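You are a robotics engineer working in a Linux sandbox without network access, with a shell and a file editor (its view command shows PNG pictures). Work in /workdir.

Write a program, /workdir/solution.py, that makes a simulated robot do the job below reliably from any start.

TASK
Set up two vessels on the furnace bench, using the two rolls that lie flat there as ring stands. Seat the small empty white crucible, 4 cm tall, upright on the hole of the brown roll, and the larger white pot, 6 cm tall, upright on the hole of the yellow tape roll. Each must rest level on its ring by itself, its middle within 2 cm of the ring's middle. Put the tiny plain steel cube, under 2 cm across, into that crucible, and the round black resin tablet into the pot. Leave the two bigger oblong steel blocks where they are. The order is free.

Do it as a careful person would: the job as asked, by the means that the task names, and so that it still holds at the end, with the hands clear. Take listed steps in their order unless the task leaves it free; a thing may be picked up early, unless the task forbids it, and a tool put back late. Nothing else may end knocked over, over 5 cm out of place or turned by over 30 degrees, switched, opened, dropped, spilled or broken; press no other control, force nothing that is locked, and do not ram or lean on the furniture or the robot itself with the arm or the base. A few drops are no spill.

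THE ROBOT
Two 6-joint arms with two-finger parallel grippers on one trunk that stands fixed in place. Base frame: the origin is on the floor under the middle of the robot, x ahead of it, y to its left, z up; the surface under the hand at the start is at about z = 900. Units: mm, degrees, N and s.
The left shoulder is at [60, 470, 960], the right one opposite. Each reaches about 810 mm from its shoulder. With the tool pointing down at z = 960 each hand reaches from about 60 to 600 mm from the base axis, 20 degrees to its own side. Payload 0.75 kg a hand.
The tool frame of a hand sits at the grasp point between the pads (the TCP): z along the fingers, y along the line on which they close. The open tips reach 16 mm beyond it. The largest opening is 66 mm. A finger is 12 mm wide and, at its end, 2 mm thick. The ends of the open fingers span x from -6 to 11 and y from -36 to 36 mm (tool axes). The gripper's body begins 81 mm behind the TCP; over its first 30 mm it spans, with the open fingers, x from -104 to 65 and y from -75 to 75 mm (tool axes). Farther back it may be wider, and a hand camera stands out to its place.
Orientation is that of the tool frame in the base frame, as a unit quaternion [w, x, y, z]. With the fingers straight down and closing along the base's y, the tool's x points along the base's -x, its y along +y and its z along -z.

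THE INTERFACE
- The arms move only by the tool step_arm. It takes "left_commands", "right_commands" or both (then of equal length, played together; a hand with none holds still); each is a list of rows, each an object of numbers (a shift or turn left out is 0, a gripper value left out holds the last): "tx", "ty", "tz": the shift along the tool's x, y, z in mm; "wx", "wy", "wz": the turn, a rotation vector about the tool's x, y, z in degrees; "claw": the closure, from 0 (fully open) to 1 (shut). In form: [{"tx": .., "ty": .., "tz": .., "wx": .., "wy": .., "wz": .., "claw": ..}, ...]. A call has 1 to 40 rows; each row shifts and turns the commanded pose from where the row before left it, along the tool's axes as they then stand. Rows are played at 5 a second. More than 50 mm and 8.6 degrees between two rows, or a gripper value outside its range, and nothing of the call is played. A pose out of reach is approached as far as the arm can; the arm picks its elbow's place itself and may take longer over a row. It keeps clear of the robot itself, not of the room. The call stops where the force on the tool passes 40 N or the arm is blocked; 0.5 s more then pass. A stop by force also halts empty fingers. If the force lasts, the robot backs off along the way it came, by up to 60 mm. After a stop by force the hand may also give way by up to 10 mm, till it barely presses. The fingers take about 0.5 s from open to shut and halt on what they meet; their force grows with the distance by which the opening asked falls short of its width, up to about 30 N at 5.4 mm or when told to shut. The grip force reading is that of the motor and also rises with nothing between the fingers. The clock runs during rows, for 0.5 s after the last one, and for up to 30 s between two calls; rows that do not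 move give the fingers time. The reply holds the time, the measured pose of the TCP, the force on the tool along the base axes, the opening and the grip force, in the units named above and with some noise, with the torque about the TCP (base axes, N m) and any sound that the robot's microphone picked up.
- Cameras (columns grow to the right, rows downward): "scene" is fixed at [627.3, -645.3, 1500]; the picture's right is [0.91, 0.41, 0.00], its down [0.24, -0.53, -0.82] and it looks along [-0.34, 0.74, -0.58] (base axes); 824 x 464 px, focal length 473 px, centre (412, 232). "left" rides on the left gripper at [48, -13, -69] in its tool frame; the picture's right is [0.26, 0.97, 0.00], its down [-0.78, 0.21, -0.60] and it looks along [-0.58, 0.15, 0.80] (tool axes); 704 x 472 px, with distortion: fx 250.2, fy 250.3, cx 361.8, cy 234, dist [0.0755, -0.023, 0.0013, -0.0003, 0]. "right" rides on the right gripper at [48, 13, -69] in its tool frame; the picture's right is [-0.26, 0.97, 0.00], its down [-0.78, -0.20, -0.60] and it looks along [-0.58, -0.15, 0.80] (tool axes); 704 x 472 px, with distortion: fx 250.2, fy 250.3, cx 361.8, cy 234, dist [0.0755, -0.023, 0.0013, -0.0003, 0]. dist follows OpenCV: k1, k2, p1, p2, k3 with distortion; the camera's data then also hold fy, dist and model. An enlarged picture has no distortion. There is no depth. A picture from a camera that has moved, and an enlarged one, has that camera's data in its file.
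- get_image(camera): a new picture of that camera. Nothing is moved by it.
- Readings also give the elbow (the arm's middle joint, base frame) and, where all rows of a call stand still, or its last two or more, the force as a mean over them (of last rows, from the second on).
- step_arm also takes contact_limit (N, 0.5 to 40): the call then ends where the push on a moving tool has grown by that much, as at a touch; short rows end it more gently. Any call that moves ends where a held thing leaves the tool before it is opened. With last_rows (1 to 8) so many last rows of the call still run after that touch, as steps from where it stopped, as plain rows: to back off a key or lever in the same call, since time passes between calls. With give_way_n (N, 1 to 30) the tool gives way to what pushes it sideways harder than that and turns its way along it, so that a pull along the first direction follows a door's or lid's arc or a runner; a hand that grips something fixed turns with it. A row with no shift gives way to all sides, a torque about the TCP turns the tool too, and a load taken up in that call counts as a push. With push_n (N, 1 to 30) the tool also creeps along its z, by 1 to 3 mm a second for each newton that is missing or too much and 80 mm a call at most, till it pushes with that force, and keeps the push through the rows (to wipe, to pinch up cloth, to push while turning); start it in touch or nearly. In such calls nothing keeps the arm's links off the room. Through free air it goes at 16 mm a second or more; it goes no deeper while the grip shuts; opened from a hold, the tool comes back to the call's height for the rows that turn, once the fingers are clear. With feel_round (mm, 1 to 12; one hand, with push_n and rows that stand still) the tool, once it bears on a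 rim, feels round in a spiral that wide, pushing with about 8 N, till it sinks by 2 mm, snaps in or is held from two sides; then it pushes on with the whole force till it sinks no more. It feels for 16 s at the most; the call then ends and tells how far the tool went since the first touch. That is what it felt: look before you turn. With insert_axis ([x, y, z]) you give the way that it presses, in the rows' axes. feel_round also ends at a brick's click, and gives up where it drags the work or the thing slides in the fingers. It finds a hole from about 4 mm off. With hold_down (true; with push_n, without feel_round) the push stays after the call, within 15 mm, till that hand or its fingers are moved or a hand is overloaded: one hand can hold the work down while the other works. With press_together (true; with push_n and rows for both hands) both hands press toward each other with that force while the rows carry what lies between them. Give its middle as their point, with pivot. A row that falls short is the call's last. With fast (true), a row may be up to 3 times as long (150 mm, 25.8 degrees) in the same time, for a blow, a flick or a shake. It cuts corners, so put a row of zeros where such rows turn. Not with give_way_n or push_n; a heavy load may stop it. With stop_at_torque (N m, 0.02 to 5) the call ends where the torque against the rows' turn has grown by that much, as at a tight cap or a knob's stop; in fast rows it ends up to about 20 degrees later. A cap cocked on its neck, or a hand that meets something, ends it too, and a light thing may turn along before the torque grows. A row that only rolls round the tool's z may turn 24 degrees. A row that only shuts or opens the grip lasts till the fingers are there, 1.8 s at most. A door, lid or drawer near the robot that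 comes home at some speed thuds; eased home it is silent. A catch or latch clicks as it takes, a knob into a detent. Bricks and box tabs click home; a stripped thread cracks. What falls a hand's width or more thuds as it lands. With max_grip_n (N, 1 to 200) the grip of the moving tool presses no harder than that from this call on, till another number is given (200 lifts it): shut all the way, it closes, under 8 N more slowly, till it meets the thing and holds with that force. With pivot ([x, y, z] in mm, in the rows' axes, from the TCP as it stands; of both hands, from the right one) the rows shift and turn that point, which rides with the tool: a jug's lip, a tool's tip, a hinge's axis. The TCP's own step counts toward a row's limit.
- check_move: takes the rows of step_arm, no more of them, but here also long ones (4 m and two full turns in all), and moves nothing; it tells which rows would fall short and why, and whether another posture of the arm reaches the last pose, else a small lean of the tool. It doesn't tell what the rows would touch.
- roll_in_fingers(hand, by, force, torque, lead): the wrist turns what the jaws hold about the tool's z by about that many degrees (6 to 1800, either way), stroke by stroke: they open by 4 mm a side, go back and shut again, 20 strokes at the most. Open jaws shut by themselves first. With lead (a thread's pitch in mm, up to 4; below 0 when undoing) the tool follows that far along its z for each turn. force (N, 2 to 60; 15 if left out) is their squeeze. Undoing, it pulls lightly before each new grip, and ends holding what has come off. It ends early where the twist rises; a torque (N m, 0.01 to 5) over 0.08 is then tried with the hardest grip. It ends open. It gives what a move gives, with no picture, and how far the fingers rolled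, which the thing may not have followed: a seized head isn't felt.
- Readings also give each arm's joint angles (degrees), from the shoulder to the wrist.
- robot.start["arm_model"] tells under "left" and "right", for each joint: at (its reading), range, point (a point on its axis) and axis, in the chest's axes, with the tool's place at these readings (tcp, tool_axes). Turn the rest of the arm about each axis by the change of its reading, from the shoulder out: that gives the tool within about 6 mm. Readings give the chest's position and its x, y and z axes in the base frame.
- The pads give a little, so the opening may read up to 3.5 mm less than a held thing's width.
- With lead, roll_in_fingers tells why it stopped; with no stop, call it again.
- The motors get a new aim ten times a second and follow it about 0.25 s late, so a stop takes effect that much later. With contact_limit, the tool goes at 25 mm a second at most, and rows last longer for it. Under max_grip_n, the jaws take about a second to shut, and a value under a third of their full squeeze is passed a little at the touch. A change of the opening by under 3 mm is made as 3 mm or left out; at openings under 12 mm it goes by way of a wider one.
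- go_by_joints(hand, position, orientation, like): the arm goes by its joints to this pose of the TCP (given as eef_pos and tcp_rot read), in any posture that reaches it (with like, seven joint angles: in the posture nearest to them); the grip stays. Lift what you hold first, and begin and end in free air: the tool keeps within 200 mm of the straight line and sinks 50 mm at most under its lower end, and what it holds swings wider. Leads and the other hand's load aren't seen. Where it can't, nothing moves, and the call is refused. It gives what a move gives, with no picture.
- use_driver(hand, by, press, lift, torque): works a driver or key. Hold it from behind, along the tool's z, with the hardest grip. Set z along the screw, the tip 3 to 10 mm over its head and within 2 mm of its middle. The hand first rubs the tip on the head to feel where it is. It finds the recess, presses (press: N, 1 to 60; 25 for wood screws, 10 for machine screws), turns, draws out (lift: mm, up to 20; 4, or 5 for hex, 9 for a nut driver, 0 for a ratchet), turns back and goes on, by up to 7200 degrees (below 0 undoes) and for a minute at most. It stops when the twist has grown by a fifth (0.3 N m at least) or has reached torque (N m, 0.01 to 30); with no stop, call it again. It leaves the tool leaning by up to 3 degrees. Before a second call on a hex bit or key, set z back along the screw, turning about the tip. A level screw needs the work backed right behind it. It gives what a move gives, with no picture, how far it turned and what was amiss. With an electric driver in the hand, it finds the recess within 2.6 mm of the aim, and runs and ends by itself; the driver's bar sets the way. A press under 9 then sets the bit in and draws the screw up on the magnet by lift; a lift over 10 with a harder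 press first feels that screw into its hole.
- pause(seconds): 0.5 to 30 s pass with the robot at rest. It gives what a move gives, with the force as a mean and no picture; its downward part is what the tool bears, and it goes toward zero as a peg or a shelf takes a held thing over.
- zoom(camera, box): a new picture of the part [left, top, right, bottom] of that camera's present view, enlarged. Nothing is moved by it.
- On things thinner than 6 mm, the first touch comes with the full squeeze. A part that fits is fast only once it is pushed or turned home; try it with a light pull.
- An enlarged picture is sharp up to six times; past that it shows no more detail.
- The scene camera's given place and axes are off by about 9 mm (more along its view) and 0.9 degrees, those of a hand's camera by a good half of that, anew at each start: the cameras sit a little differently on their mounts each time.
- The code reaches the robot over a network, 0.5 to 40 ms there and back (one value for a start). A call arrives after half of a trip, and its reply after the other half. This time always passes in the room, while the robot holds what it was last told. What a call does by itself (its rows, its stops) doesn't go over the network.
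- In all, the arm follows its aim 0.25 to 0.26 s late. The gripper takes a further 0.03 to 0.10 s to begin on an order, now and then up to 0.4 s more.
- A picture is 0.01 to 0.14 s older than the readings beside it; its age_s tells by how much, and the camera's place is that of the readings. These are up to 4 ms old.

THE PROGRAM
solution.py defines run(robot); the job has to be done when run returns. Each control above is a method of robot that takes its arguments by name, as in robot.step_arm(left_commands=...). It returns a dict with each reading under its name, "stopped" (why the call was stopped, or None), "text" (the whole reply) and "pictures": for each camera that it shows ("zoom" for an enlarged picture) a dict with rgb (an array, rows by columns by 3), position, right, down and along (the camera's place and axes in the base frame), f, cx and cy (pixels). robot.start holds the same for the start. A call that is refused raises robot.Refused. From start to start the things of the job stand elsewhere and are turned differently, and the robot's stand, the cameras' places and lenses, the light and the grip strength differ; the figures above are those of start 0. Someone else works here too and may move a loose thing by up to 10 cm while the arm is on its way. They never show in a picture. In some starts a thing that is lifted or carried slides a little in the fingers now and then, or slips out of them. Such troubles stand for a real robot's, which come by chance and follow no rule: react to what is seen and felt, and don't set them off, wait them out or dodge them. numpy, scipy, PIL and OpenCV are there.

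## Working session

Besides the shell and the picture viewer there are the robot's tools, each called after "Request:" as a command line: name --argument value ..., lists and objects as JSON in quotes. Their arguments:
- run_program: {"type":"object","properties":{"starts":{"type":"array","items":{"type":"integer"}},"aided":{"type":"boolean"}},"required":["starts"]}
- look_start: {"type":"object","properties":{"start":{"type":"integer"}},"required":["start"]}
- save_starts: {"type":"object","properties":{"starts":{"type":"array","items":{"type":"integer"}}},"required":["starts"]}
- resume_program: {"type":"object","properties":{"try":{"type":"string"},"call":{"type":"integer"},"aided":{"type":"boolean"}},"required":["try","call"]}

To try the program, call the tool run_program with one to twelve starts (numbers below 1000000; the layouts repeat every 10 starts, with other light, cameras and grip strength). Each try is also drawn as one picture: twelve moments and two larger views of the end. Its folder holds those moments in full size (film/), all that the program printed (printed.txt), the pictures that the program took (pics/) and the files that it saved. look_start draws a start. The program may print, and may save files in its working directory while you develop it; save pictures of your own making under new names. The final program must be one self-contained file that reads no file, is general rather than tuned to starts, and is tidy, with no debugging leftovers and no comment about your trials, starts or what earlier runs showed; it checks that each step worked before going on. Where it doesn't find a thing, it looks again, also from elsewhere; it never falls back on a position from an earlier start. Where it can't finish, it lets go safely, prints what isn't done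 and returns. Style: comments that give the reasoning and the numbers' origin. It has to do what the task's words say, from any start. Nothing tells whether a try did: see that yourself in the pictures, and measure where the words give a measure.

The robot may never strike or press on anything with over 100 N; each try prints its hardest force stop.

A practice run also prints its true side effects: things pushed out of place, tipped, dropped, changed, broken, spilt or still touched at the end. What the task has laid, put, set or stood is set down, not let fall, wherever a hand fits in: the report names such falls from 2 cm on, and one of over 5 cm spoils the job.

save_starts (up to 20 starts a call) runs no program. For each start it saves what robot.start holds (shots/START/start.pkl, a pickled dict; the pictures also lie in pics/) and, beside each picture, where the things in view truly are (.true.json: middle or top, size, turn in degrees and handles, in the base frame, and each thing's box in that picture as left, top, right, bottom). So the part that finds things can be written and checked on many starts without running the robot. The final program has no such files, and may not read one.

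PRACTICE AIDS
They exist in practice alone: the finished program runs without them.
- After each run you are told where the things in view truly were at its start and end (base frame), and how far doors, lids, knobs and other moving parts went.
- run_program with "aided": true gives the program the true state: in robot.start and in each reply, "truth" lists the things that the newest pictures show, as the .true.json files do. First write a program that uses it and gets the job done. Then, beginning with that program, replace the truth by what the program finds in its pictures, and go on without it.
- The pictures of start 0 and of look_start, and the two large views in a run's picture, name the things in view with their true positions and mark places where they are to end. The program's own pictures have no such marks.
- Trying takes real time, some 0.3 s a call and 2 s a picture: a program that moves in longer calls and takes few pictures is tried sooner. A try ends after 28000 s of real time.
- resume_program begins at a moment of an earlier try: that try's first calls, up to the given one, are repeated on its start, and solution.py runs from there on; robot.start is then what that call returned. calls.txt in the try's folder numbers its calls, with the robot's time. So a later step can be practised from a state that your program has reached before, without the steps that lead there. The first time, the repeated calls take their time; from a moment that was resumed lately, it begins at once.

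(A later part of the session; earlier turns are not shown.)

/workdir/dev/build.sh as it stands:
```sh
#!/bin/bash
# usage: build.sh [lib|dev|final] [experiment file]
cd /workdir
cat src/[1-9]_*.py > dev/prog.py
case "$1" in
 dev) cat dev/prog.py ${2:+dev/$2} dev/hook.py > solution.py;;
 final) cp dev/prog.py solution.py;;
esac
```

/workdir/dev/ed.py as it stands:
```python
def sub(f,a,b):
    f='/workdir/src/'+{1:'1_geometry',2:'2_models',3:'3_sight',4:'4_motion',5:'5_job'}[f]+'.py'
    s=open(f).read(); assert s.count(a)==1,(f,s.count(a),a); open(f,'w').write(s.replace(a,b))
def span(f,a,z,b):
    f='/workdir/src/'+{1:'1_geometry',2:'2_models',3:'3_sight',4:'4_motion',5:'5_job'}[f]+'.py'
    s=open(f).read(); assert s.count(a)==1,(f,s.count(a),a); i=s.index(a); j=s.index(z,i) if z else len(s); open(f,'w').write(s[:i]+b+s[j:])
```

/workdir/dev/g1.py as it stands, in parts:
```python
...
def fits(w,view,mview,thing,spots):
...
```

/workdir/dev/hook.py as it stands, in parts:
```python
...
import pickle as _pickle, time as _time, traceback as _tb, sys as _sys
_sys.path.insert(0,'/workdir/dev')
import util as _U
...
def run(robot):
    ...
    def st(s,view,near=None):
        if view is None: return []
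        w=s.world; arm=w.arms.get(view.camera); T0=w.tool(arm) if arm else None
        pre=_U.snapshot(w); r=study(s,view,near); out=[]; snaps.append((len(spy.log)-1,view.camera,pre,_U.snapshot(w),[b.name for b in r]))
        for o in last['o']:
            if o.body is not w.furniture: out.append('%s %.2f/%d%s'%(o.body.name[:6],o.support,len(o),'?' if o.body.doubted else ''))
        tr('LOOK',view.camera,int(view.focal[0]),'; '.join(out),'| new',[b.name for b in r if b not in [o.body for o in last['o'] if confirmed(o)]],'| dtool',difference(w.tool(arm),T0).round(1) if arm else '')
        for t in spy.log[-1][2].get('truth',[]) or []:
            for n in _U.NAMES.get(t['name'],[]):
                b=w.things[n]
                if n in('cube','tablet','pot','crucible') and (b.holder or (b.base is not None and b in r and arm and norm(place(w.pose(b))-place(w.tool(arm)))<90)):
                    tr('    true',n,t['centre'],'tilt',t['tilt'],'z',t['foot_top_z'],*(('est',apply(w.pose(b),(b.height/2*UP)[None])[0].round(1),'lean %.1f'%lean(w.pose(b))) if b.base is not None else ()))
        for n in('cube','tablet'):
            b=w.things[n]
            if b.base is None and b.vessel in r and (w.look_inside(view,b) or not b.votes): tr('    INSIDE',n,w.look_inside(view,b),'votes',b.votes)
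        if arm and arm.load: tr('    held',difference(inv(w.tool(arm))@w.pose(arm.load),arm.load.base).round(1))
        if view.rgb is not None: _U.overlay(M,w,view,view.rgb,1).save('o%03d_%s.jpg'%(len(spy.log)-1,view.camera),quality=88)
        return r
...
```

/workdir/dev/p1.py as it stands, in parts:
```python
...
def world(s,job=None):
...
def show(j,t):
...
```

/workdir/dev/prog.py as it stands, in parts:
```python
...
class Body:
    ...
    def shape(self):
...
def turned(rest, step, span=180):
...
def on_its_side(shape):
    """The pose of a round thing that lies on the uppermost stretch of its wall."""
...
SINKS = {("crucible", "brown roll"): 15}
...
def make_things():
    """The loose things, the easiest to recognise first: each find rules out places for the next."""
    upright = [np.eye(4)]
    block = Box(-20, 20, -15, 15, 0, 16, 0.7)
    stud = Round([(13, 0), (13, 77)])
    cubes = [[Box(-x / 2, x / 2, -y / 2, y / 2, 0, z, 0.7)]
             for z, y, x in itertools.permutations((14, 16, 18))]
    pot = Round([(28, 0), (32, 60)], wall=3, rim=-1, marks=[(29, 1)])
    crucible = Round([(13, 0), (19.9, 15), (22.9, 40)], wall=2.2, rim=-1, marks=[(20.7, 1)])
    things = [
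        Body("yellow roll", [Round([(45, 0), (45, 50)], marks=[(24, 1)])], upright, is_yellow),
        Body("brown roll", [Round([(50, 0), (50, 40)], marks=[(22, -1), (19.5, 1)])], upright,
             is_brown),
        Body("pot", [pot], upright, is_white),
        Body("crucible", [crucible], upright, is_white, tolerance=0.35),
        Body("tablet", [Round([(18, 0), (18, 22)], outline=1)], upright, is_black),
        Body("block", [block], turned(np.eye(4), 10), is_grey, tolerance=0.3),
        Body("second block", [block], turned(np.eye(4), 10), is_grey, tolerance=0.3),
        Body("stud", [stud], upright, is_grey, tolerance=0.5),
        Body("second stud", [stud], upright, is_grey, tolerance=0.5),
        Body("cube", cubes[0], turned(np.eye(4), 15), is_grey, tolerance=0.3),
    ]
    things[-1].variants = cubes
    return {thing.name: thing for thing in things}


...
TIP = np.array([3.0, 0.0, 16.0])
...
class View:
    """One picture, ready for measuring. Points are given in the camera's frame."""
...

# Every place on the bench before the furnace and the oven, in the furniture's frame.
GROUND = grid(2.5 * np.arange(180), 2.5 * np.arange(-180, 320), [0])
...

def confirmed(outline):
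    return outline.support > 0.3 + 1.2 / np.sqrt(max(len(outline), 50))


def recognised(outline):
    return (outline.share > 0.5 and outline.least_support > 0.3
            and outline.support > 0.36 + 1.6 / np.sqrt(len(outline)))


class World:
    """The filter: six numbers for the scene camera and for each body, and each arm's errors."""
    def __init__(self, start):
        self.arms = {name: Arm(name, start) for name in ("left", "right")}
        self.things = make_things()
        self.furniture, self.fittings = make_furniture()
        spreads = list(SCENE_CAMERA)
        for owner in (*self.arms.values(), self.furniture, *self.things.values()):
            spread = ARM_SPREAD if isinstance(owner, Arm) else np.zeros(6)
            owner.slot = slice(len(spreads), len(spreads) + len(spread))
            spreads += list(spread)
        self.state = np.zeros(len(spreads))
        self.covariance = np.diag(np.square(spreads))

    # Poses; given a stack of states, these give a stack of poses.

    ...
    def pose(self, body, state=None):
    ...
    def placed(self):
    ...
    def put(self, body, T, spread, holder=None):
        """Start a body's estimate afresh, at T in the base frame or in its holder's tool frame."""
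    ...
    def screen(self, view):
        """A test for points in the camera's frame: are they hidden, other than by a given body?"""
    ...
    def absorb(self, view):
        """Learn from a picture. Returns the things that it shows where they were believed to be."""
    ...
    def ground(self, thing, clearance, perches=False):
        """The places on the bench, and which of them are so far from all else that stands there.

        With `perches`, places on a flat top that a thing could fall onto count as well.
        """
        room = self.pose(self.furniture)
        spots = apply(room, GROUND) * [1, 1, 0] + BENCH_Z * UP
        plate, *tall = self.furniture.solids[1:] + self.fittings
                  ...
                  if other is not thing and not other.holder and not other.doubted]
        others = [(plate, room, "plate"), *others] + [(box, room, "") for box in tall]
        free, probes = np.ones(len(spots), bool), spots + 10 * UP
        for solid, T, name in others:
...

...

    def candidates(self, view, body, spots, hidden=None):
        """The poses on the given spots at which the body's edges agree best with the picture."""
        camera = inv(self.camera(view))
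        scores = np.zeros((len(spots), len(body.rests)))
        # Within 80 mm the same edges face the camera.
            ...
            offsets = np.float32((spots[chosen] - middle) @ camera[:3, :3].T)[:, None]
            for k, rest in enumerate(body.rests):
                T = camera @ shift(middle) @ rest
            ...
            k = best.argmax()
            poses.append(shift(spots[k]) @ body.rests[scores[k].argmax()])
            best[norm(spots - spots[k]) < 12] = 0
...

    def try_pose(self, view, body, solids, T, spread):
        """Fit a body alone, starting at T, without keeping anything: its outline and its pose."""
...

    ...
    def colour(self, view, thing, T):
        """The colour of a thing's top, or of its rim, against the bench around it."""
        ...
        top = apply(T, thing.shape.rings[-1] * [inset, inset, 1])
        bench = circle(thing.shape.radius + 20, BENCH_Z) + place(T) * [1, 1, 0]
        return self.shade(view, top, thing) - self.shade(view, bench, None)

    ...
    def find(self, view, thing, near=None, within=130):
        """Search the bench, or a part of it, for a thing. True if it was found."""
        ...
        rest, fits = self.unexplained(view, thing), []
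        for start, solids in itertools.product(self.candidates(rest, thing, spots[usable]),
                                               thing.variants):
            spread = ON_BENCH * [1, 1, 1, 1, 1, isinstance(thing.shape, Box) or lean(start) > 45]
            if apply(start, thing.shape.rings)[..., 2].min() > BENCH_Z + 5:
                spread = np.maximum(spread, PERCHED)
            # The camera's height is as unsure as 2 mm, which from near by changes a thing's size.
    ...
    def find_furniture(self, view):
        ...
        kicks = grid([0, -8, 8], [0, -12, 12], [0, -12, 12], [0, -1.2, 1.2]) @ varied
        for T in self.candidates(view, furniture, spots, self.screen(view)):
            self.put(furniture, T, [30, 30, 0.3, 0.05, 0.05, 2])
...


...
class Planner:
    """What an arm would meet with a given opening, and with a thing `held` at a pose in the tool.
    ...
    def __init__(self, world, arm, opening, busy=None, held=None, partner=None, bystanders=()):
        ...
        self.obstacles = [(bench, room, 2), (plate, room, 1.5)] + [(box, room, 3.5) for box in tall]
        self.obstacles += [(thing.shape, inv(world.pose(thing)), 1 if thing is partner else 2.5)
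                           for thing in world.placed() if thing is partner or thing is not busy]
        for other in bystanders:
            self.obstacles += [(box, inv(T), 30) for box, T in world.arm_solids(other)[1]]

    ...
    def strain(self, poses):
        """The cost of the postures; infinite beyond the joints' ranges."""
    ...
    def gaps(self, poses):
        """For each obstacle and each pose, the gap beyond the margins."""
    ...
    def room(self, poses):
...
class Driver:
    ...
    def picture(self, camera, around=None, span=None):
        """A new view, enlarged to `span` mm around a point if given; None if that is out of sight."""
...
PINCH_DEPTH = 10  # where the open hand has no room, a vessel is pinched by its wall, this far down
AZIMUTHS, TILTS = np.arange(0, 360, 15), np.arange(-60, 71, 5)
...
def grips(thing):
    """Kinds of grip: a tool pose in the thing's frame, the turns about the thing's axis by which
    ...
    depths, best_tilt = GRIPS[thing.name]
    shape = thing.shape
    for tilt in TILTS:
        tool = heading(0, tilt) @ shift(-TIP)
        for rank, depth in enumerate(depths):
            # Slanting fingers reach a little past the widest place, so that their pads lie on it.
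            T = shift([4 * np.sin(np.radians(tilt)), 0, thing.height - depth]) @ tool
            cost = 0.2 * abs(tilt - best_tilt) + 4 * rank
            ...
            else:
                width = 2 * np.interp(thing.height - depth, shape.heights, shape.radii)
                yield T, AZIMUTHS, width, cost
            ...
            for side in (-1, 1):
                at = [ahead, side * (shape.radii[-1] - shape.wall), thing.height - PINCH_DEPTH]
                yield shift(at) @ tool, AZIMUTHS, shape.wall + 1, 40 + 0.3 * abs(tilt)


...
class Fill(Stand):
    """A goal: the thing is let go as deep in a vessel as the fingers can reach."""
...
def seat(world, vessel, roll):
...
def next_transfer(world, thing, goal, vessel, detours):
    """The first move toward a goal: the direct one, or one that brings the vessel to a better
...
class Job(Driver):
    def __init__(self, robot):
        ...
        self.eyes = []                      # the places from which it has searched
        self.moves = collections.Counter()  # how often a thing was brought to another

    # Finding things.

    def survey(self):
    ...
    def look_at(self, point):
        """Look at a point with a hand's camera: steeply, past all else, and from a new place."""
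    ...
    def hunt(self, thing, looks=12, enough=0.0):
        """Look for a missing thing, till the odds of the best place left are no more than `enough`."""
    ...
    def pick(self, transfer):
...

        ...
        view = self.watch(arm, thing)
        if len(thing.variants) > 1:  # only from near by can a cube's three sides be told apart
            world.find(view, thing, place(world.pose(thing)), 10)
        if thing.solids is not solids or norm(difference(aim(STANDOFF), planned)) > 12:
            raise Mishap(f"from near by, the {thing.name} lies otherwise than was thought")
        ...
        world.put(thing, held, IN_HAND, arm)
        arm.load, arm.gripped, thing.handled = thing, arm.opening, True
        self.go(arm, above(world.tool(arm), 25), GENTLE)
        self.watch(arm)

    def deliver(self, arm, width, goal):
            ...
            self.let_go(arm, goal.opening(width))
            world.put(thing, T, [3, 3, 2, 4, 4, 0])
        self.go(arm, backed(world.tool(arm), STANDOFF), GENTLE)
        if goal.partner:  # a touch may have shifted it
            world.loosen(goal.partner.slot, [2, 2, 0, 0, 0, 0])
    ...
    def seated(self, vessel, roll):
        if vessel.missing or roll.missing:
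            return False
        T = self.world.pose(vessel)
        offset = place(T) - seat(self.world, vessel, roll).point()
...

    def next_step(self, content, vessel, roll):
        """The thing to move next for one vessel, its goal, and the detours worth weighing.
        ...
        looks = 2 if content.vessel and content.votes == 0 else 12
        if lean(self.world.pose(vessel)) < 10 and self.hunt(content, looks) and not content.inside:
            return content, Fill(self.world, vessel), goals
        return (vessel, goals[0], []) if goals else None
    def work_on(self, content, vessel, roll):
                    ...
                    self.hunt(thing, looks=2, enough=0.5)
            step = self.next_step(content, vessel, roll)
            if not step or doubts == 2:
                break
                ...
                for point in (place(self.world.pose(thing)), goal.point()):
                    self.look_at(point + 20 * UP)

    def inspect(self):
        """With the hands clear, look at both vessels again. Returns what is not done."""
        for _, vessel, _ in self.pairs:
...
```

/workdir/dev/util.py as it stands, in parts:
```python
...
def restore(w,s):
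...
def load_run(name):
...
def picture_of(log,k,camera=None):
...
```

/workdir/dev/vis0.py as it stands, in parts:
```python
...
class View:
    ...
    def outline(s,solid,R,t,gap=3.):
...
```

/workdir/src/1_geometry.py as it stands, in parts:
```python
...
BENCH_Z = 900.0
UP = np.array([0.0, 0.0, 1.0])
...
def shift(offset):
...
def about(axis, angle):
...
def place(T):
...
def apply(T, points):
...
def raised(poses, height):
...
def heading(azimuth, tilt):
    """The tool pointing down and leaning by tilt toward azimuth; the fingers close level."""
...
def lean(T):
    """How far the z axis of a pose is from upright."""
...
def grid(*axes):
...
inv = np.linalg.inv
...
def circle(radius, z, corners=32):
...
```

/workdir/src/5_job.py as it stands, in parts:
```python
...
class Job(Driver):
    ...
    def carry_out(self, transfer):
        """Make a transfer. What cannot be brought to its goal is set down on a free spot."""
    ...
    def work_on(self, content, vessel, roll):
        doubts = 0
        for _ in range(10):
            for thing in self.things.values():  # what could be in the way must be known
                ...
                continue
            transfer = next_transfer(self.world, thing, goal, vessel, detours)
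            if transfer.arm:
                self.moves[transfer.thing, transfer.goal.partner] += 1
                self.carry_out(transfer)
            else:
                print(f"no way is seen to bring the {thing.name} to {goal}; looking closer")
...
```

View /tmp/m.png

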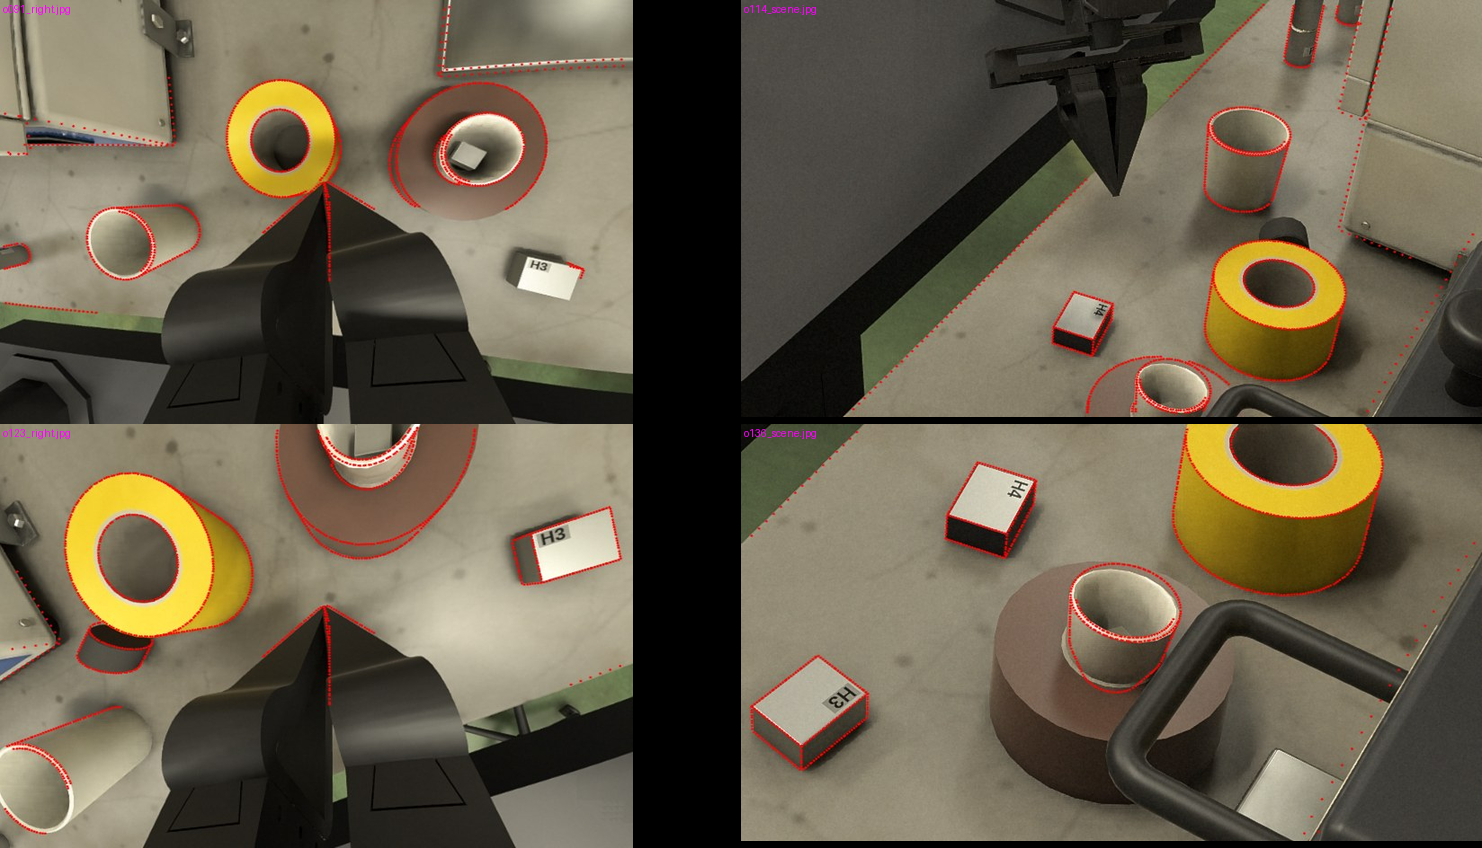

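```bash
cd /workdir; cp -r src src_bak5; cd dev; cat > /tmp/e1.py <<'EOF'
import sys; sys.path.insert(0,'/workdir/dev')
from ed import *
# ground: what stands on something else does not take up the bench
sub(3,'''        others = [(plate, room, "plate"), *others] + [(box, room, "") for box in tall]
''','''        # What is perched may stand on the very thing that is sought.
        others = [other for other in others if not perched(*other[:2])]
        others = [(plate, room, "plate"), *others] + [(box, room, "") for box in tall]
''')
sub(3,'''def confirmed(outline):''','''def perched(solid, T):
    return apply(T, solid.rings)[..., 2].min() > BENCH_Z + 5


def confirmed(outline):''')
sub(3,'''            if apply(start, thing.shape.rings)[..., 2].min() > BENCH_Z + 5:
''','''            if perched(thing.shape, start):
''')
sub(3,'''    def candidates(self, view, body, spots, hidden=None):
        """The poses on the given spots at which the body's edges agree best with the picture."""
        camera = inv(self.camera(view))
        scores = np.zeros((len(spots), len(body.rests)))''','''    def candidates(self, view, body, spots, rests, hidden=None):
        """The poses on the given spots at which the body's edges agree best with the picture."""
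        camera = inv(self.camera(view))
        scores = np.zeros((len(spots), len(rests)))''')
sub(3,'for k, rest in enumerate(body.rests):','for k, rest in enumerate(rests):')
sub(3,'poses.append(shift(spots[k]) @ body.rests[scores[k].argmax()])','poses.append(shift(spots[k]) @ rests[scores[k].argmax()])')
sub(3,'''    def try_pose(self''','''    def lodged(self, view, thing):
        """Candidates for a thing that has fallen askew into a hole that it fits."""
        poses = []
        for roll in self.placed():
            sunk = SINKS.get((thing.name, roll.name))
            for angle in (15, 30, 45) if sunk and thing.handled else ():
                spots = apply(self.pose(roll), grid([-5, 0, 5], [-5, 0, 5], [roll.height + angle / 9]))
                rests = turned(about("y", angle) @ shift(-sunk * UP), 20, 360)
                poses += self.candidates(view, thing, spots, rests)[:1]
        return poses

    def try_pose(self''')
sub(3,'''        for start, solids in itertools.product(self.candidates(rest, thing, spots[usable]),
                                               thing.variants):''','''        starts = self.candidates(rest, thing, spots[usable], thing.rests) + self.lodged(rest, thing)
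        for start, solids in itertools.product(starts, thing.variants):''')
sub(3,'self.candidates(view, furniture, spots, self.screen(view))','self.candidates(view, furniture, spots, furniture.rests, self.screen(view))')
# ghosts
sub(4,'''        for other in bystanders:
''','''        if not busy and not partner:  # a vessel that has slipped away may stand on a roll
            self.obstacles += [(roll.shape, inv(raised(world.pose(roll), lost.height)), 2.5)
                               for roll in world.placed() if roll.name.endswith("roll")
                               for lost in world.things.values()
                               if lost.shape.wall and lost.handled and lost.missing]
        for other in bystanders:
''')
# grips
sub(5,'''    shape = thing.shape
    for tilt in TILTS:''','''    shape = thing.shape
    height = min(solids[0].heights[-1] for solids in thing.variants)  # whichever side is up
    for tilt in TILTS:''')
sub(5,'T = shift([4 * np.sin(np.radians(tilt)), 0, thing.height - depth]) @ tool','T = shift([4 * np.sin(np.radians(tilt)), 0, height - depth]) @ tool')
sub(5,'np.interp(thing.height - depth, shape.heights, shape.radii)','np.interp(height - depth, shape.heights, shape.radii)')
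sub(5,'''at = [ahead, side * (shape.radii[-1] - shape.wall), thing.height - PINCH_DEPTH]
                yield shift(at) @ tool, AZIMUTHS, shape.wall + 1, 40 + 0.3 * abs(tilt)
''','''at = [ahead, side * (shape.radii[-1] - shape.wall), height - PINCH_DEPTH]
                yield shift(at) @ tool, AZIMUTHS, shape.wall + 1, 40 + 0.3 * abs(tilt)
    if isinstance(shape, Round) and not shape.wall:  # a tablet on its edge is taken by its faces
        for side in (-90, 90):
            tool = about("x", side) @ heading(0, 90) @ shift(-TIP)
            yield shift([-shape.radii[0] / 3, 0, height / 2]) @ tool, AZIMUTHS, height, 0
''')
# variant flip-flop
sub(5,'''        if len(thing.variants) > 1:  # only from near by can a cube's three sides be told apart
            world.find(view, thing, place(world.pose(thing)), 10)
        if thing.solids is not solids or norm''','''        # Only from near by can a cube's three sides be told apart. One change of mind will do.
        if len(thing.variants) > 1 and not self.rethought:
            world.find(view, thing, place(world.pose(thing)), 10)
        self.rethought = thing.solids is not solids
        if self.rethought or norm''')
sub(5,'''        self.moves = collections.Counter()  # how often a thing was brought to another
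''','''        self.moves = collections.Counter()  # how often a thing was brought to another
        self.put_on = {}                    # what each thing was set down on, since it was lifted
        self.rethought = False              # the last approach showed another side of a box up
''')
sub(5,'''        arm.load, arm.gripped, thing.handled = thing, arm.opening, True
''','''        arm.load, arm.gripped, thing.handled = thing, arm.opening, True
        self.put_on[thing] = None
''')
sub(5,'''            world.put(thing, T, [3, 3, 2, 4, 4, 0])
''','''            world.put(thing, T, [3, 3, 2, 4, 4, 0])
            self.put_on[thing] = goal.partner
''')
sub(5,'''        if vessel.missing or roll.missing:
            return False
''','''        """A vessel that merely fell onto its roll does not count."""
        if vessel.missing or roll.missing or self.put_on.get(vessel) is not roll:
            return False
''')
sub(5,'def next_step(self, content, vessel, roll):','def next_step(self, content, vessel, roll, fill):')
sub(5,'''        if lean(self.world.pose(vessel)) < 10 and self.hunt(content, looks) and not content.inside:
''','''        fill = fill and lean(self.world.pose(vessel)) < 10
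        if fill and self.hunt(content, looks) and not content.inside:
''')
sub(5,'''            step = self.next_step(content, vessel, roll)
            if not step or doubts == 2:''','''            step = self.next_step(content, vessel, roll, fill=doubts < 2)
            if not step or doubts == 3:''')
EOF
python3 /tmp/e1.py && ./build.sh lib && cat j1.py | head -50; cat p1.py | head -40
```

```text
from util import *
import prog as P
from prog import *
log,snaps=load_run('015_start23')
w=World(log[0][2]); w.furniture.count=1
for k,cam,pre,post,names in snaps:
    if k in (40,44,46,54,56):
        restore(w,pre); view=View(cam,picture_of(log,k,cam)); w.absorb(view)
        th=w.things['crucible']; w.things['cube'].base=None; th.base=None
        rest=w.unexplained(view,th)
        a=w.arms[cam]; J=(place(w.camera(view,w.state+1e-3*np.eye(len(w.state))))-place(w.camera(view)))/1e-3
        print('cam sd',np.sqrt(np.diag(J.T@w.covariance@J)),place(w.camera(view)),[t['centre'] for t in log[k][2]['truth'] if t['name']=='crucible'])
        for sz in(.3,2,4):
            o,T=w.try_pose(rest,th,th.solids,shift([430.8,-294,900]),np.array([5,5,sz,.1,.1,0]))
            print(k,sz,'->',place(T),'sup %.2f least %.2f n %d share %.2f'%(o.support,o.least_support,len(o),o.share),recognised(o))
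from util import *
import prog as P
def world(s,job=None):
    st=pickle.load(open(f'/workdir/shots/{s}/start.pkl','rb')); tr=truths(s)+truths((s+10)%20)
    R=type('R',(),{'start':st}); j=P.Job(R); w=j.world
    w.put(w.furniture,P.shift([250+ROOM[s%10][0],-220+ROOM[s%10][1],900]),np.zeros(6)); seen=set()
    for t in tr:
        k=(t['name'],tuple(np.round(np.array(t.get('centre',[0,0,0]))/20)))
        if k in seen or t['name'] not in NAMES or abs(t['centre'][1])>620: continue
        seen.add(k)
        for n in NAMES[t['name']]:
            if w.things[n].base is None: w.put(w.things[n],P.shift(t['centre'][:2]+[900])@P.about('z',t['yaw']),np.zeros(6)); break
    for a in w.arms.values(): a.joints=a.inverse(P.shift([220,a.shoulder[1],1120])@P.heading(0,0))
    return j
def show(j,t):
    w=j.world; arm=t.arm; thing=t.thing; T=w.pose(thing)@P.about('z',t.skew)@t.grip; held=P.inv(t.grip); c=P.end_costs(w,arm,thing,held[None],t.width,t.goal)[0]; E=t.goal.ends(thing,held[None],t.width)[0][0,c.argmin()]
    fall=P.apply(E@held,thing.shape.middle[None])[0,2]-thing.height/2-6-t.goal.point()[2]
    f=lambda T:'az %4.0f tilt %3.0f q %s'%(P.azimuth_of(T),np.degrees(np.arctan2((P.about('z',-P.azimuth_of(T))@T)[0,2],-T[2,2])),arm.inverse(T).round(0)[2:])
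    print('  ',thing.name,'>',t.goal.partner.name if t.goal.partner else t.goal.spot,arm.name,'c %.0f w %.0f op %.0f'%(t.cost,t.width,t.opening),'skew %d'%t.skew if thing.name=='cube' else '',f(T),'room %.1f'%P.Planner(w,arm,t.opening,partner=thing).room(np.array([P.backed(T,d) for d in(0,8,16,28)])).min(),'->',f(E),'fall %.1f'%fall if isinstance(t.goal,P.Fill) else '',end=' ')
def play(j):
    w=j.world
    for c,v,r in j.pairs:
        for _ in range(5):
            if j.seated(v,r) and c.inside: break
            t0=time.time(); t=j.next_move(c,v,r)
            if not t.arm: print('   NONE',c.name,v.name,c.inside); break
            show(j,t); print('%.1fs'%(time.time()-t0),flush=True)
            if isinstance(t.goal,P.Fill): c.inside=True; c.base=None
            else: w.put(v,P.shift(t.goal.point()),np.zeros(6))
if __name__=='__main__':
  for s in map(int,sys.argv[1:]):
    j=world(s); print(s); play(j)
```

```bash
cd /workdir/dev; export OMP_NUM_THREADS=1 OPENBLAS_NUM_THREADS=1; cat > k1.py <<'EOF'
from util import *
import prog as P
from prog import *
import p1
log,snaps=load_run('017_start34')
R=type('R',(),{'start':log[0][2]}); j=P.Job(R); w=j.world; w.furniture.count=1
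th=w.things['crucible']; th.rests+=turned(on_its_side(th.shape),15,360)
tb=w.things['tablet']; tb.rests+=turned(on_its_side(tb.shape),15,360)
ims=[]
for k,cam,pre,post,names in snaps:
    if 52<=k<=91:
        restore(w,pre); view=View(cam,picture_of(log,k,cam)); th.base=None; w.absorb(view); t0=time.time()
        f=w.find(view,th); print(k,cam,f,*( (place(w.pose(th)),'lean %.1f'%lean(w.pose(th)),w.pose(th)[:2,2]) if f else ()),'%.1fs'%(time.time()-t0))
        if f and k in(54,62):
            t=next_transfer(w,th,seat(w,th,w.things['brown roll']),th,[]); 
            if t.arm: p1.show(j,t); print()
            else: print('no way')
    if k==136:
        restore(w,pre); view=View(cam,picture_of(log,k,cam)); b=w.things['brown roll']; print('before',place(w.pose(b))); w.absorb(view); print('roll',w.find(view,b),place(w.pose(b)))
    if k==134:
        restore(w,post); pot=w.things['pot']; t=next_transfer(w,tb,Fill(w,pot),pot,[seat(w,pot,w.things['yellow roll'])])
        if t.arm: p1.show(j,t); print()
        else: print('no way')
EOF
python3 k1.py
```

```text
52 scene False 0.9s
54 right False 1.3s
57 right False 0.6s
60 right False 1.6s
62 right True [ 472.79 -151.48  945.25] lean 79.6 [0.78 0.59] 1.4s
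no way
64 right True [ 478.58 -150.12  936.82] lean 43.4 [0.41 0.55] 1.4s
66 right True [ 476.93 -150.77  938.23] lean 47.8 [0.46 0.58] 1.0s
67 scene True [ 476.39 -148.5   936.11] lean 47.7 [0.46 0.58] 0.9s
69 right False 1.1s
71 right False 1.5s
73 right False 0.7s
76 right False 1.5s
79 right True [ 478.42 -115.9   943.36] lean 85.6 [ 0.52 -0.85] 1.0s
81 right False 1.2s
83 right True [ 477.1  -151.31  938.09] lean 48.2 [0.44 0.6 ] 1.2s
84 scene True [ 476.07 -147.97  935.45] lean 47.8 [0.44 0.59] 1.1s
87 right False 0.9s
89 right False 0.9s
91 right True [ 483.94 -140.95  924.43] lean 4.1 [0.05 0.05] 1.5s
no way
before [ 487.22 -141.83  900.34]Traceback (most recent call last):
  File "/workdir/dev/k1.py", line 19, in <module>
    restore(w,pre); view=View(cam,picture_of(log,k,cam)); b=w.things['brown roll']; print('before',place(w.pose(b))); w.absorb(view); print('roll',w.find(view,b),place(w.pose(b)))
                                                                                                                                                                        ~~~~~~^^^
  File "/workdir/dev/prog.py", line 683, in pose
    T = nudge(body.base, state[..., body.slot]) if body.slot else body.base
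        ~~~~~^^^^^^^^^^^^^^^^^^^^^^^^^^^^^^^^^^
  File "/workdir/dev/prog.py", line 67, in nudge
    moved = turn(step[..., 3:]) @ T
            ~~~~~~~~~~~~~~~~~~~~^~~
ValueError: matmul: Input operand 1 does not have enough dimensions (has 0, gufunc core with signature (n?,k),(k,m?)->(n?,m?) requires 1)
```

```bash
cd /workdir/dev; export OMP_NUM_THREADS=1 OPENBLAS_NUM_THREADS=1; cat > k2.py <<'EOF'
from util import *
import prog as P
from prog import *
import p1
log,snaps=load_run('017_start34')
R=type('R',(),{'start':log[0][2]}); j=P.Job(R); w=j.world; w.furniture.count=1
th=w.things['crucible']; th.rests+=turned(on_its_side(th.shape),15,360)
tb=w.things['tablet']; tb.rests+=turned(on_its_side(tb.shape),15,360)
tp=World.try_pose
def spy(s,view,body,solids,T,spread):
    o,U=tp(s,view,body,solids,T,spread)
    if o: print('    ',place(T).round(),'lean %.0f ->'%lean(T),place(U).round(),'%.0f'%lean(U),'sup %.2f least %.2f n %d share %.2f'%(o.support,o.least_support,len(o),o.share),recognised(o),s.colour(view,body,U))
    return o,U
World.try_pose=spy
for k,cam,pre,post,names in snaps:
    if k in (54,62,81):
        restore(w,pre); view=View(cam,picture_of(log,k,cam)); th.base=None; w.absorb(view); t0=time.time()
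        print(k); f=w.find(view,th)
    if k==66:
        restore(w,pre); view=View(cam,picture_of(log,k,cam)); th.base=None; w.absorb(view); World.try_pose=tp; w.find(view,th);World.try_pose=spy
        t=next_transfer(w,th,seat(w,th,w.things['brown roll']),th,[]); 
        if t.arm: p1.show(j,t); print()
        else: print('no way')
    if k==136:
        restore(w,pre); view=View(cam,picture_of(log,k,cam)); b=w.things['brown roll']; print('before',place(w.pose(b))); w.absorb(view); print('roll',w.find(view,b))
    if k==134:
        restore(w,post); pot=w.things['pot']; t=next_transfer(w,tb,Fill(w,pot),pot,[seat(w,pot,w.things['yellow roll'])])
        if t.arm: p1.show(j,t); print()
        else: print('no way')
        print(w.pose(tb).round(2)); print({n:place(w.pose(b)).round() for n,b in w.things.items() if b.base is not None}, place(w.pose(w.furniture)))
        for arm in w.arms.values():
          for T,sk,width,c in list(grips(tb))[-2:]:
            poses=w.pose(tb)@about('z',sk)@T; pl=Planner(w,arm,width+12,partner=tb)
            up=poses[:,2,2]<-0.3; poses=poses[up]
            print(arm.name,'tilt',(180-lean(poses)).round(),'strain',pl.strain(poses).round(),'room',pl.room(poses).round(),pl.gaps(poses).argmin(0))
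EOF
python3 k2.py
```

```text
54
     [325. 337. 918.] lean 83 -> [325. 339. 918.] 83 sup 0.27 least 0.03 n 74 share 0.74 False [-0.55 -0.44 -0.51]
     [319. 350. 918.] lean 83 -> [320. 351. 918.] 83 sup 0.25 least 0.04 n 76 share 0.77 False [-0.33 -0.37 -0.29]
     [429.   6. 918.] lean 83 -> [429.   6. 918.] 83 sup 0.00 least 0.00 n 33 share 0.52 False [nan nan nan]
     [ 491. -134.  925.] lean 0 -> [ 490. -134.  927.] 1 sup 0.38 least 0.14 n 63 share 0.66 False [nan nan nan]
     [314. 362. 918.] lean 83 -> [316. 362. 918.] 83 sup 0.28 least 0.05 n 67 share 0.69 False [-0.35 -0.39 -0.32]
     [ 490. -139.  927.] lean 15 -> [ 490. -139.  926.] 18 sup 0.28 least 0.01 n 88 share 0.86 False [nan nan nan]
     [ 488. -142.  931.] lean 30 -> [ 487. -142.  931.] 31 sup 0.23 least 0.20 n 132 share 0.81 False [nan nan nan]
     [ 481. -150.  935.] lean 45 -> [ 479. -151.  937.] 48 sup 0.66 least 0.50 n 108 share 0.66 True [nan nan nan]
62
     [ 477. -155.  943.] lean 83 -> [ 475. -152.  943.] 80 sup 0.68 least 0.56 n 74 share 0.67 True [0.29 0.28 0.3 ]
     [ 469. -116.  958.] lean 83 -> [ 471. -116.  956.] 83 sup 0.40 least 0.19 n 100 share 0.85 False [0.32 0.34 0.37]
     [428.  25. 918.] lean 83 -> [428.  26. 918.] 83 sup 0.07 least 0.04 n 29 share 0.27 False [nan nan nan]
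     [418. -25. 918.] lean 83 -> [418. -25. 918.] 83 sup 0.00 least 0.00 n 24 share 0.37 False [nan nan nan]
     [426.  -8. 918.] lean 83 -> [426.  -7. 918.] 83 sup 0.03 least 0.00 n 29 share 0.44 False [nan nan nan]
     [ 489. -137.  927.] lean 15 -> [ 488. -138.  928.] 14 sup 0.28 least 0.08 n 75 share 0.77 False [nan nan nan]
     [ 482. -147.  930.] lean 30 -> [ 482. -150.  931.] 36 sup 0.41 least 0.22 n 111 share 0.68 False [0.29 0.28 0.29]
     [ 480. -150.  935.] lean 45 -> [ 480. -150.  935.] 47 sup 0.54 least 0.32 n 100 share 0.62 True [0.26 0.23 0.24]
   crucible > brown roll right c 46 w 43 op 66  az   52 tilt  12 q [ 61.   3.  75. -16.] room 9.3 -> az  -30 tilt  60 q [ 77. -62.  78. 107.]  
81
     [333. 137. 918.] lean 83 -> [333. 137. 918.] 83 sup 0.00 least 0.00 n 16 share 0.35 False [nan nan nan]
     [ 502. -143.  943.] lean 83 -> [ 502. -144.  943.] 82 sup 0.32 least 0.25 n 76 share 0.57 False [-0.1  -0.25 -0.3 ]
     [ 598. -256.  930.] lean 83 -> [ 599. -256.  930.] 85 sup 0.15 least 0.04 n 142 share 0.63 False [nan nan nan]
     [ 601. -270.  930.] lean 83 -> [ 602. -270.  930.] 82 sup 0.16 least 0.00 n 96 share 0.37 False [nan nan nan]
     [335. 124. 918.] lean 83 -> [335. 124. 918.] 83 sup 0.00 least 0.00 n 19 share 0.41 False [nan nan nan]
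     [ 487. -137.  927.] lean 15 -> [ 488. -137.  927.] 15 sup 0.21 least 0.06 n 58 share 0.66 False [nan nan nan]
     [ 481. -147.  931.] lean 30 -> [ 479. -148.  931.] 35 sup 0.50 least 0.36 n 82 share 0.58 False [ 0.   -0.02 -0.05]
     [ 485. -145.  935.] lean 45 -> [ 486. -145.  935.] 44 sup 0.31 least 0.26 n 88 share 0.69 False [-0.13 -0.29 -0.33]
no way
[[  0.    -0.87  -0.5  475.36]
 [ -0.    -0.5    0.87  69.28]
 [ -1.     0.    -0.   917.33]
 [  0.     0.     0.     1.  ]]
{'yellow roll': array([496.,   1., 900.]), 'brown roll': array([ 487., -142.,  900.]), 'pot': array([405., 140., 900.]), 'crucible': array([ 487., -142.,  925.]), 'tablet': array([475.,  69., 917.]), 'block': array([386., -74., 900.]), 'second block': array([ 387., -225.,  900.]), 'stud': array([363., 352., 900.]), 'second stud': array([372., 452., 900.])} [ 300.09 -270.32  900.12]
left tilt [ 0. 15. 30. 45. 60. 60. 45. 30. 15.] strain [61. inf inf inf inf  9.  8. 10. 20.] room [ -25.  -42.  -75. -100. -121.  -21.   -3.   -2.  -11.] [ 6  6  6  6  6  0 18 18  7]
left tilt [ 0. 15. 30. 45. 60. 60. 45. 30. 15.] strain [65. inf inf inf inf 13. 10. 10. 19.] room [ -42.  -61.  -79. -102. -123.   -6.   -2.   -9.  -28.] [ 6  6  6  6  6  0 18  6  6]
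right tilt [ 0. 15. 30. 45. 60. 60. 45. 30. 15.] strain [inf inf inf inf inf 17. 15. inf inf] room [ -25.  -41.  -69.  -91. -107.  -21.   -3.   -2.  -11.] [ 6  6  6  6  6  0 18 18  7]
right tilt [ 0. 15. 30. 45. 60. 60. 45. 30. 15.] strain [inf inf inf inf inf 16.  4. inf inf] room [ -42.  -61.  -75.  -93. -105.   -6.   -2.   -9.  -28.] [ 6  6  6  6  6  0 18  6  6]
before [ 487.22 -141.83  900.34]
     [ 486. -143.  900.] lean 0 -> [ 487. -145.  901.] 0 sup 0.93 least 0.85 n 303 share 0.49 False [-0.11 -0.22 -0.22]
     [ 495. -241.  900.] lean 0 -> [ 495. -241.  900.] 0 sup 0.06 least 0.01 n 290 share 0.43 False [-0.11 -0.11 -0.12]
     [ 510. -240.  900.] lean 0 -> [ 509. -240.  900.] 0 sup 0.07 least 0.00 n 225 share 0.33 False [-0.15 -0.16 -0.18]
     [ 496. -171.  900.] lean 0 -> [ 496. -171.  900.] 0 sup 0.24 least 0.11 n 282 share 0.44 False [-0.48 -0.61 -0.65]
     [ 522. -240.  900.] lean 0 -> [ 522. -240.  900.] 0 sup 0.07 least 0.00 n 181 share 0.26 False [-0.05 -0.04 -0.04]
roll False
```

```bash
cd /workdir/dev; export OMP_NUM_THREADS=1 OPENBLAS_NUM_THREADS=1; cat > /tmp/e2.py <<'EOF'
import sys; sys.path.insert(0,'/workdir/dev')
from ed import *
sub(3,'''        bench = circle(thing.shape.radius + 20, BENCH_Z) + place(T) * [1, 1, 0]
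''','''        bench = np.concatenate([circle(thing.shape.radius + gap, BENCH_Z) for gap in (20, 45)])
        bench += place(T) * [1, 1, 0]
''')
sub(3,'''    return (outline.share > 0.5 and outline.least_support > 0.3
''','''    return (outline.share > min(0.35 + 10 / len(outline), 0.5) and outline.least_support > 0.3
''')
sub(3,'''        self.covariance = np.diag(np.square(spreads))
''','''        self.covariance = np.diag(np.square(spreads))
        self.berth = WIDE_BERTH
''')
sub(3,'''# Every place on the bench before''','''# The gap that the fingers leave to other loose things; where no way has that, they may graze them.
WIDE_BERTH, GRAZING = 2.5, -1.5

# Every place on the bench before''')
sub(4,'''        self.obstacles += [(thing.shape, inv(world.pose(thing)), 1 if thing is partner else 2.5)
                           for thing in world.placed() if thing is partner or thing is not busy]
''','''        self.obstacles += [(thing.shape, inv(world.pose(thing)), world.berth)
                           for thing in world.placed() if thing not in (partner, busy)]
        if partner:
            self.obstacles.append((partner.shape, inv(world.pose(partner)), 1))
''')
sub(4,'''inv(raised(world.pose(roll), lost.height)), 2.5)''','''inv(raised(world.pose(roll), lost.height)), WIDE_BERTH)''')
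sub(5,'''            transfer = next_transfer(self.world, thing, goal, vessel, detours)
            if transfer.arm:
                self.moves[transfer.thing, transfer.goal.partner] += 1
                self.carry_out(transfer)
''','''            self.world.berth = GRAZING if doubts == 1 else WIDE_BERTH
            transfer = next_transfer(self.world, thing, goal, vessel, detours)
            if transfer.arm:
                self.moves[transfer.thing, transfer.goal.partner] += 1
                self.carry_out(transfer)
                self.world.berth, doubts = WIDE_BERTH, 0
''')
sub(5,'''        doubts = 0
        for _ in range(10):''','''        """Fill and seat one vessel. If no way is seen to fill it, it is seated all the same."""
        doubts = 0
        for _ in range(12):''')
EOF
python3 /tmp/e2.py && ./build.sh lib; grep -n "partner" ../src/5_job.py | head -50
```

```text
59:    """A goal: the thing stands upright on a free spot, or at a height over a partner's foot."""
63:    def __init__(self, world, partner=None, height=0, spot=None):
64:        self.world, self.partner, self.height, self.spot = world, partner, height, spot
67:        return f"the {self.partner.name}" if self.partner else "a free spot"
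70:        return place(self.world.pose(self.partner)) + self.height * UP if self.partner else self.spot
94:        tilts, heights = np.arange(-20, 41, 10), self.partner.height + np.arange(-14, 12, 0.5)
97:        fits = self.partner.shape.distance(apply(poses, skin)).min(-1) > 2.5
109:    planner = Planner(world, arm, goal.opening(width), thing, partner=goal.partner)
129:            costs = lift + Planner(world, arm, opening, partner=thing).cost(*stages)
173:        if best.arm and not detour.partner:
382:        # The way ends with the load 18 mm above the partner's top.
384:        top = place(world.pose(goal.partner))[2] + goal.partner.height if goal.partner else lowest
388:        self.watch(arm, goal.partner)
391:        self.close_in(arm, lambda: aim(rise - 10), 2.0, goal.partner)
392:        self.close_in(arm, lambda: aim(6), goal.within, goal.partner)
405:            self.put_on[thing] = goal.partner
407:        if goal.partner:  # a touch may have shifted it
408:            world.loosen(goal.partner.slot, [2, 2, 0, 0, 0, 0])
440:            if arm.load and not (goal.partner and goal.partner.missing):
507:            if thing.missing or goal.partner.missing:
512:                self.moves[transfer.thing, transfer.goal.partner] += 1
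```

```bash
cd /workdir/dev; export OMP_NUM_THREADS=1 OPENBLAS_NUM_THREADS=1; cat > /tmp/e3.py <<'EOF'
import sys; sys.path.insert(0,'/workdir/dev')
from ed import *
span(4,'''        self.obstacles += [(thing.shape, inv(world.pose(thing)), world.berth)''','''        if not busy and not partner:''','''        for thing in world.placed():
            if thing is partner or thing is not busy:
                margin = 1 if thing is partner else world.berth
                self.obstacles.append((thing.shape, inv(world.pose(thing)), margin))
''')
sub(5,'''                self.world.berth, doubts = WIDE_BERTH, 0
''','''                doubts = 0
''')
sub(5,'''                    self.look_at(point + 20 * UP)

    def inspect''','''                    self.look_at(point + 20 * UP)
            self.world.berth = WIDE_BERTH

    def inspect''')
EOF
python3 /tmp/e3.py && ./build.sh lib; sed -i 's/restore(w,post); pot=/restore(w,post); w.berth=GRAZING; pot=/; s/^World.try_pose=spy$//; s/;World.try_pose=spy$//' k2.py; sed -i 's/print(k); f=w.find(view,th)/print(k,w.find(view,th))/' k2.py; python3 k2.py | cut -c1-200; cat both.sh; cat f4.py
```

```text
54 True
62 True
   crucible > brown roll right c 46 w 43 op 66  az   52 tilt  12 q [ 61.   3.  75. -16.] room 9.3 -> az  -30 tilt  60 q [ 77. -62.  78. 107.]  
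81 False
   tablet > pot left c 316 w 22 op 34  az   30 tilt  45 q [ 58.  46.  81. -98.] room 1.6 -> az  180 tilt -10 q [ 83.   8.  71. 131.] fall 20.7 
[[  0.    -0.87  -0.5  475.36]
 [ -0.    -0.5    0.87  69.28]
 [ -1.     0.    -0.   917.33]
 [  0.     0.     0.     1.  ]]
{'yellow roll': array([496.,   1., 900.]), 'brown roll': array([ 487., -142.,  900.]), 'pot': array([405., 140., 900.]), 'crucible': array([ 487., -142.,  925.]), 'tablet': array([475.,  69., 917.]), 
left tilt [ 0. 15. 30. 45. 60. 60. 45. 30. 15.] strain [61. inf inf inf inf  9.  8. 10. 20.] room [ -25.  -42.  -75. -100. -121.  -21.    1.    2.  -11.] [ 6  6  6  6  6  0 18 18  7]
left tilt [ 0. 15. 30. 45. 60. 60. 45. 30. 15.] strain [65. inf inf inf inf 13. 10. 10. 19.] room [ -42.  -61.  -79. -102. -123.   -6.    2.   -9.  -28.] [ 6  6  6  6  6  0 18  6  6]
right tilt [ 0. 15. 30. 45. 60. 60. 45. 30. 15.] strain [inf inf inf inf inf 17. 15. inf inf] room [ -25.  -41.  -69.  -91. -107.  -21.    1.    2.  -11.] [ 6  6  6  6  6  0 18 18  7]
right tilt [ 0. 15. 30. 45. 60. 60. 45. 30. 15.] strain [inf inf inf inf inf 16.  4. inf inf] room [ -42.  -61.  -75.  -93. -105.   -6.    2.   -9.  -28.] [ 6  6  6  6  6  0 18  6  6]
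before [ 487.22 -141.83  900.34]
roll True
#!/bin/bash
export OMP_NUM_THREADS=1 OPENBLAS_NUM_THREADS=1; cd /workdir/dev; ./build.sh lib; f=$1; shift
python3 $f 0 "$@" > /tmp/a.txt 2>&1 & python3 $f 1 "$@" > /tmp/b.txt 2>&1; wait; cat /tmp/a.txt /tmp/b.txt | sort -V
# offline survey on logged pictures
from f1 import *
def runs(pat):
    for d in sorted(glob.glob('/workdir/runs/'+pat)):
        n=os.path.basename(d); f=f'/workdir/v/sv_{n}.pkl'
        if not os.path.exists(f):
            log=pickle.load(open(d+'/log.pkl','rb')); k=1
            while log[k][0]=='zoom': k+=1
            pickle.dump((log[0][2],[picture_of(log,i) for i in range(1,k)]),open(f,'wb'))
        yield (n,*pickle.load(open(f,'rb')),truths(int(n.split('start')[1])%10))
def survey(st,zs):
    w=World(st); v=View('scene',st['pictures']['scene']); w.find_furniture(v); R=[]
    for view in [v]+[View('scene',z) for z in zs]+[View(c,st['pictures'][c]) for c in('left','right')]:
        w.absorb(view)
        for b in w.things.values():
            if b.missing: w.find(view,b)
        yield w,view
def report(name,st,zs,tr):
    t0=time.time(); out=[]
    for w,view in survey(st,zs):
        out.append('%.1f'%resid(w,tr)[3])
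    bad=[]
    for n,b in w.things.items():
        if b.base is None: bad.append(n+' missing'); continue
        p=place(w.pose(b)); t=true_of(n,p,tr)
        if t and norm(p[:2]-t['centre'][:2])>25: bad.append(n+' WRONG %d %d'%tuple(p[:2]))
    s=int(name.split('start')[-1])%10; F=w.pose(w.furniture); 
    A=[(place(w.pose(b))[:2],true_of(n,place(w.pose(b)),tr)) for n,b in w.things.items() if b.base is not None]; A=[(p@[1,1j],np.array(t['centre'][:2])@[1,1j]) for p,t in A if t and norm(p-t['centre'][:2])<25]; A,B=np.array(A).T
    z=((A-A.mean())*(B-B.mean()).conj()).sum(); z/=abs(z); f=(place(F)[:2]@[1,1j]-A.mean())/z+B.mean()-(250+ROOM[s][0]+1j*(ROOM[s][1]-220))
    print(name,'rms',' '.join(out),'n %d scale %.3f yaw %.1f'%resid(w,tr)[:3],'furn %.1f %.1f %.1f'%(f.real,f.imag,azimuth_of(F)-np.degrees(np.angle(z))),bad,'%.0fs'%(time.time()-t0),flush=True)
if __name__=='__main__':
    L=list(runs(sys.argv[2] if len(sys.argv)>2 else '01[03]_start*'))+([(n,st,[],tr) for n,st,tr in starts() if int(n)>9] if len(sys.argv)<3 else [])
    for a in L[int(sys.argv[1])::2]: report(*a)
```

```bash
cd /workdir/dev; nproc; timeout 570 ./both.sh f4.py '01[0-7]_start*' | cut -c1-170; ./build.sh dev x_slip.py
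```

```text
2
FileNotFoundError: [Errno 2] No such file or directory: '/workdir/runs/011_start8/log.pkl'
FileNotFoundError: [Errno 2] No such file or directory: '/workdir/runs/011_start8/log.pkl'
Traceback (most recent call last):
Traceback (most recent call last):
  File "/workdir/dev/f4.py", line 7, in runs
  File "/workdir/dev/f4.py", line 7, in runs
  File "/workdir/dev/f4.py", line 32, in <module>
  File "/workdir/dev/f4.py", line 32, in <module>
    L=list(runs(sys.argv[2] if len(sys.argv)>2 else '01[03]_start*'))+([(n,st,[],tr) for n,st,tr in starts() if int(n)>9] if len(sys.argv)<3 else [])
```

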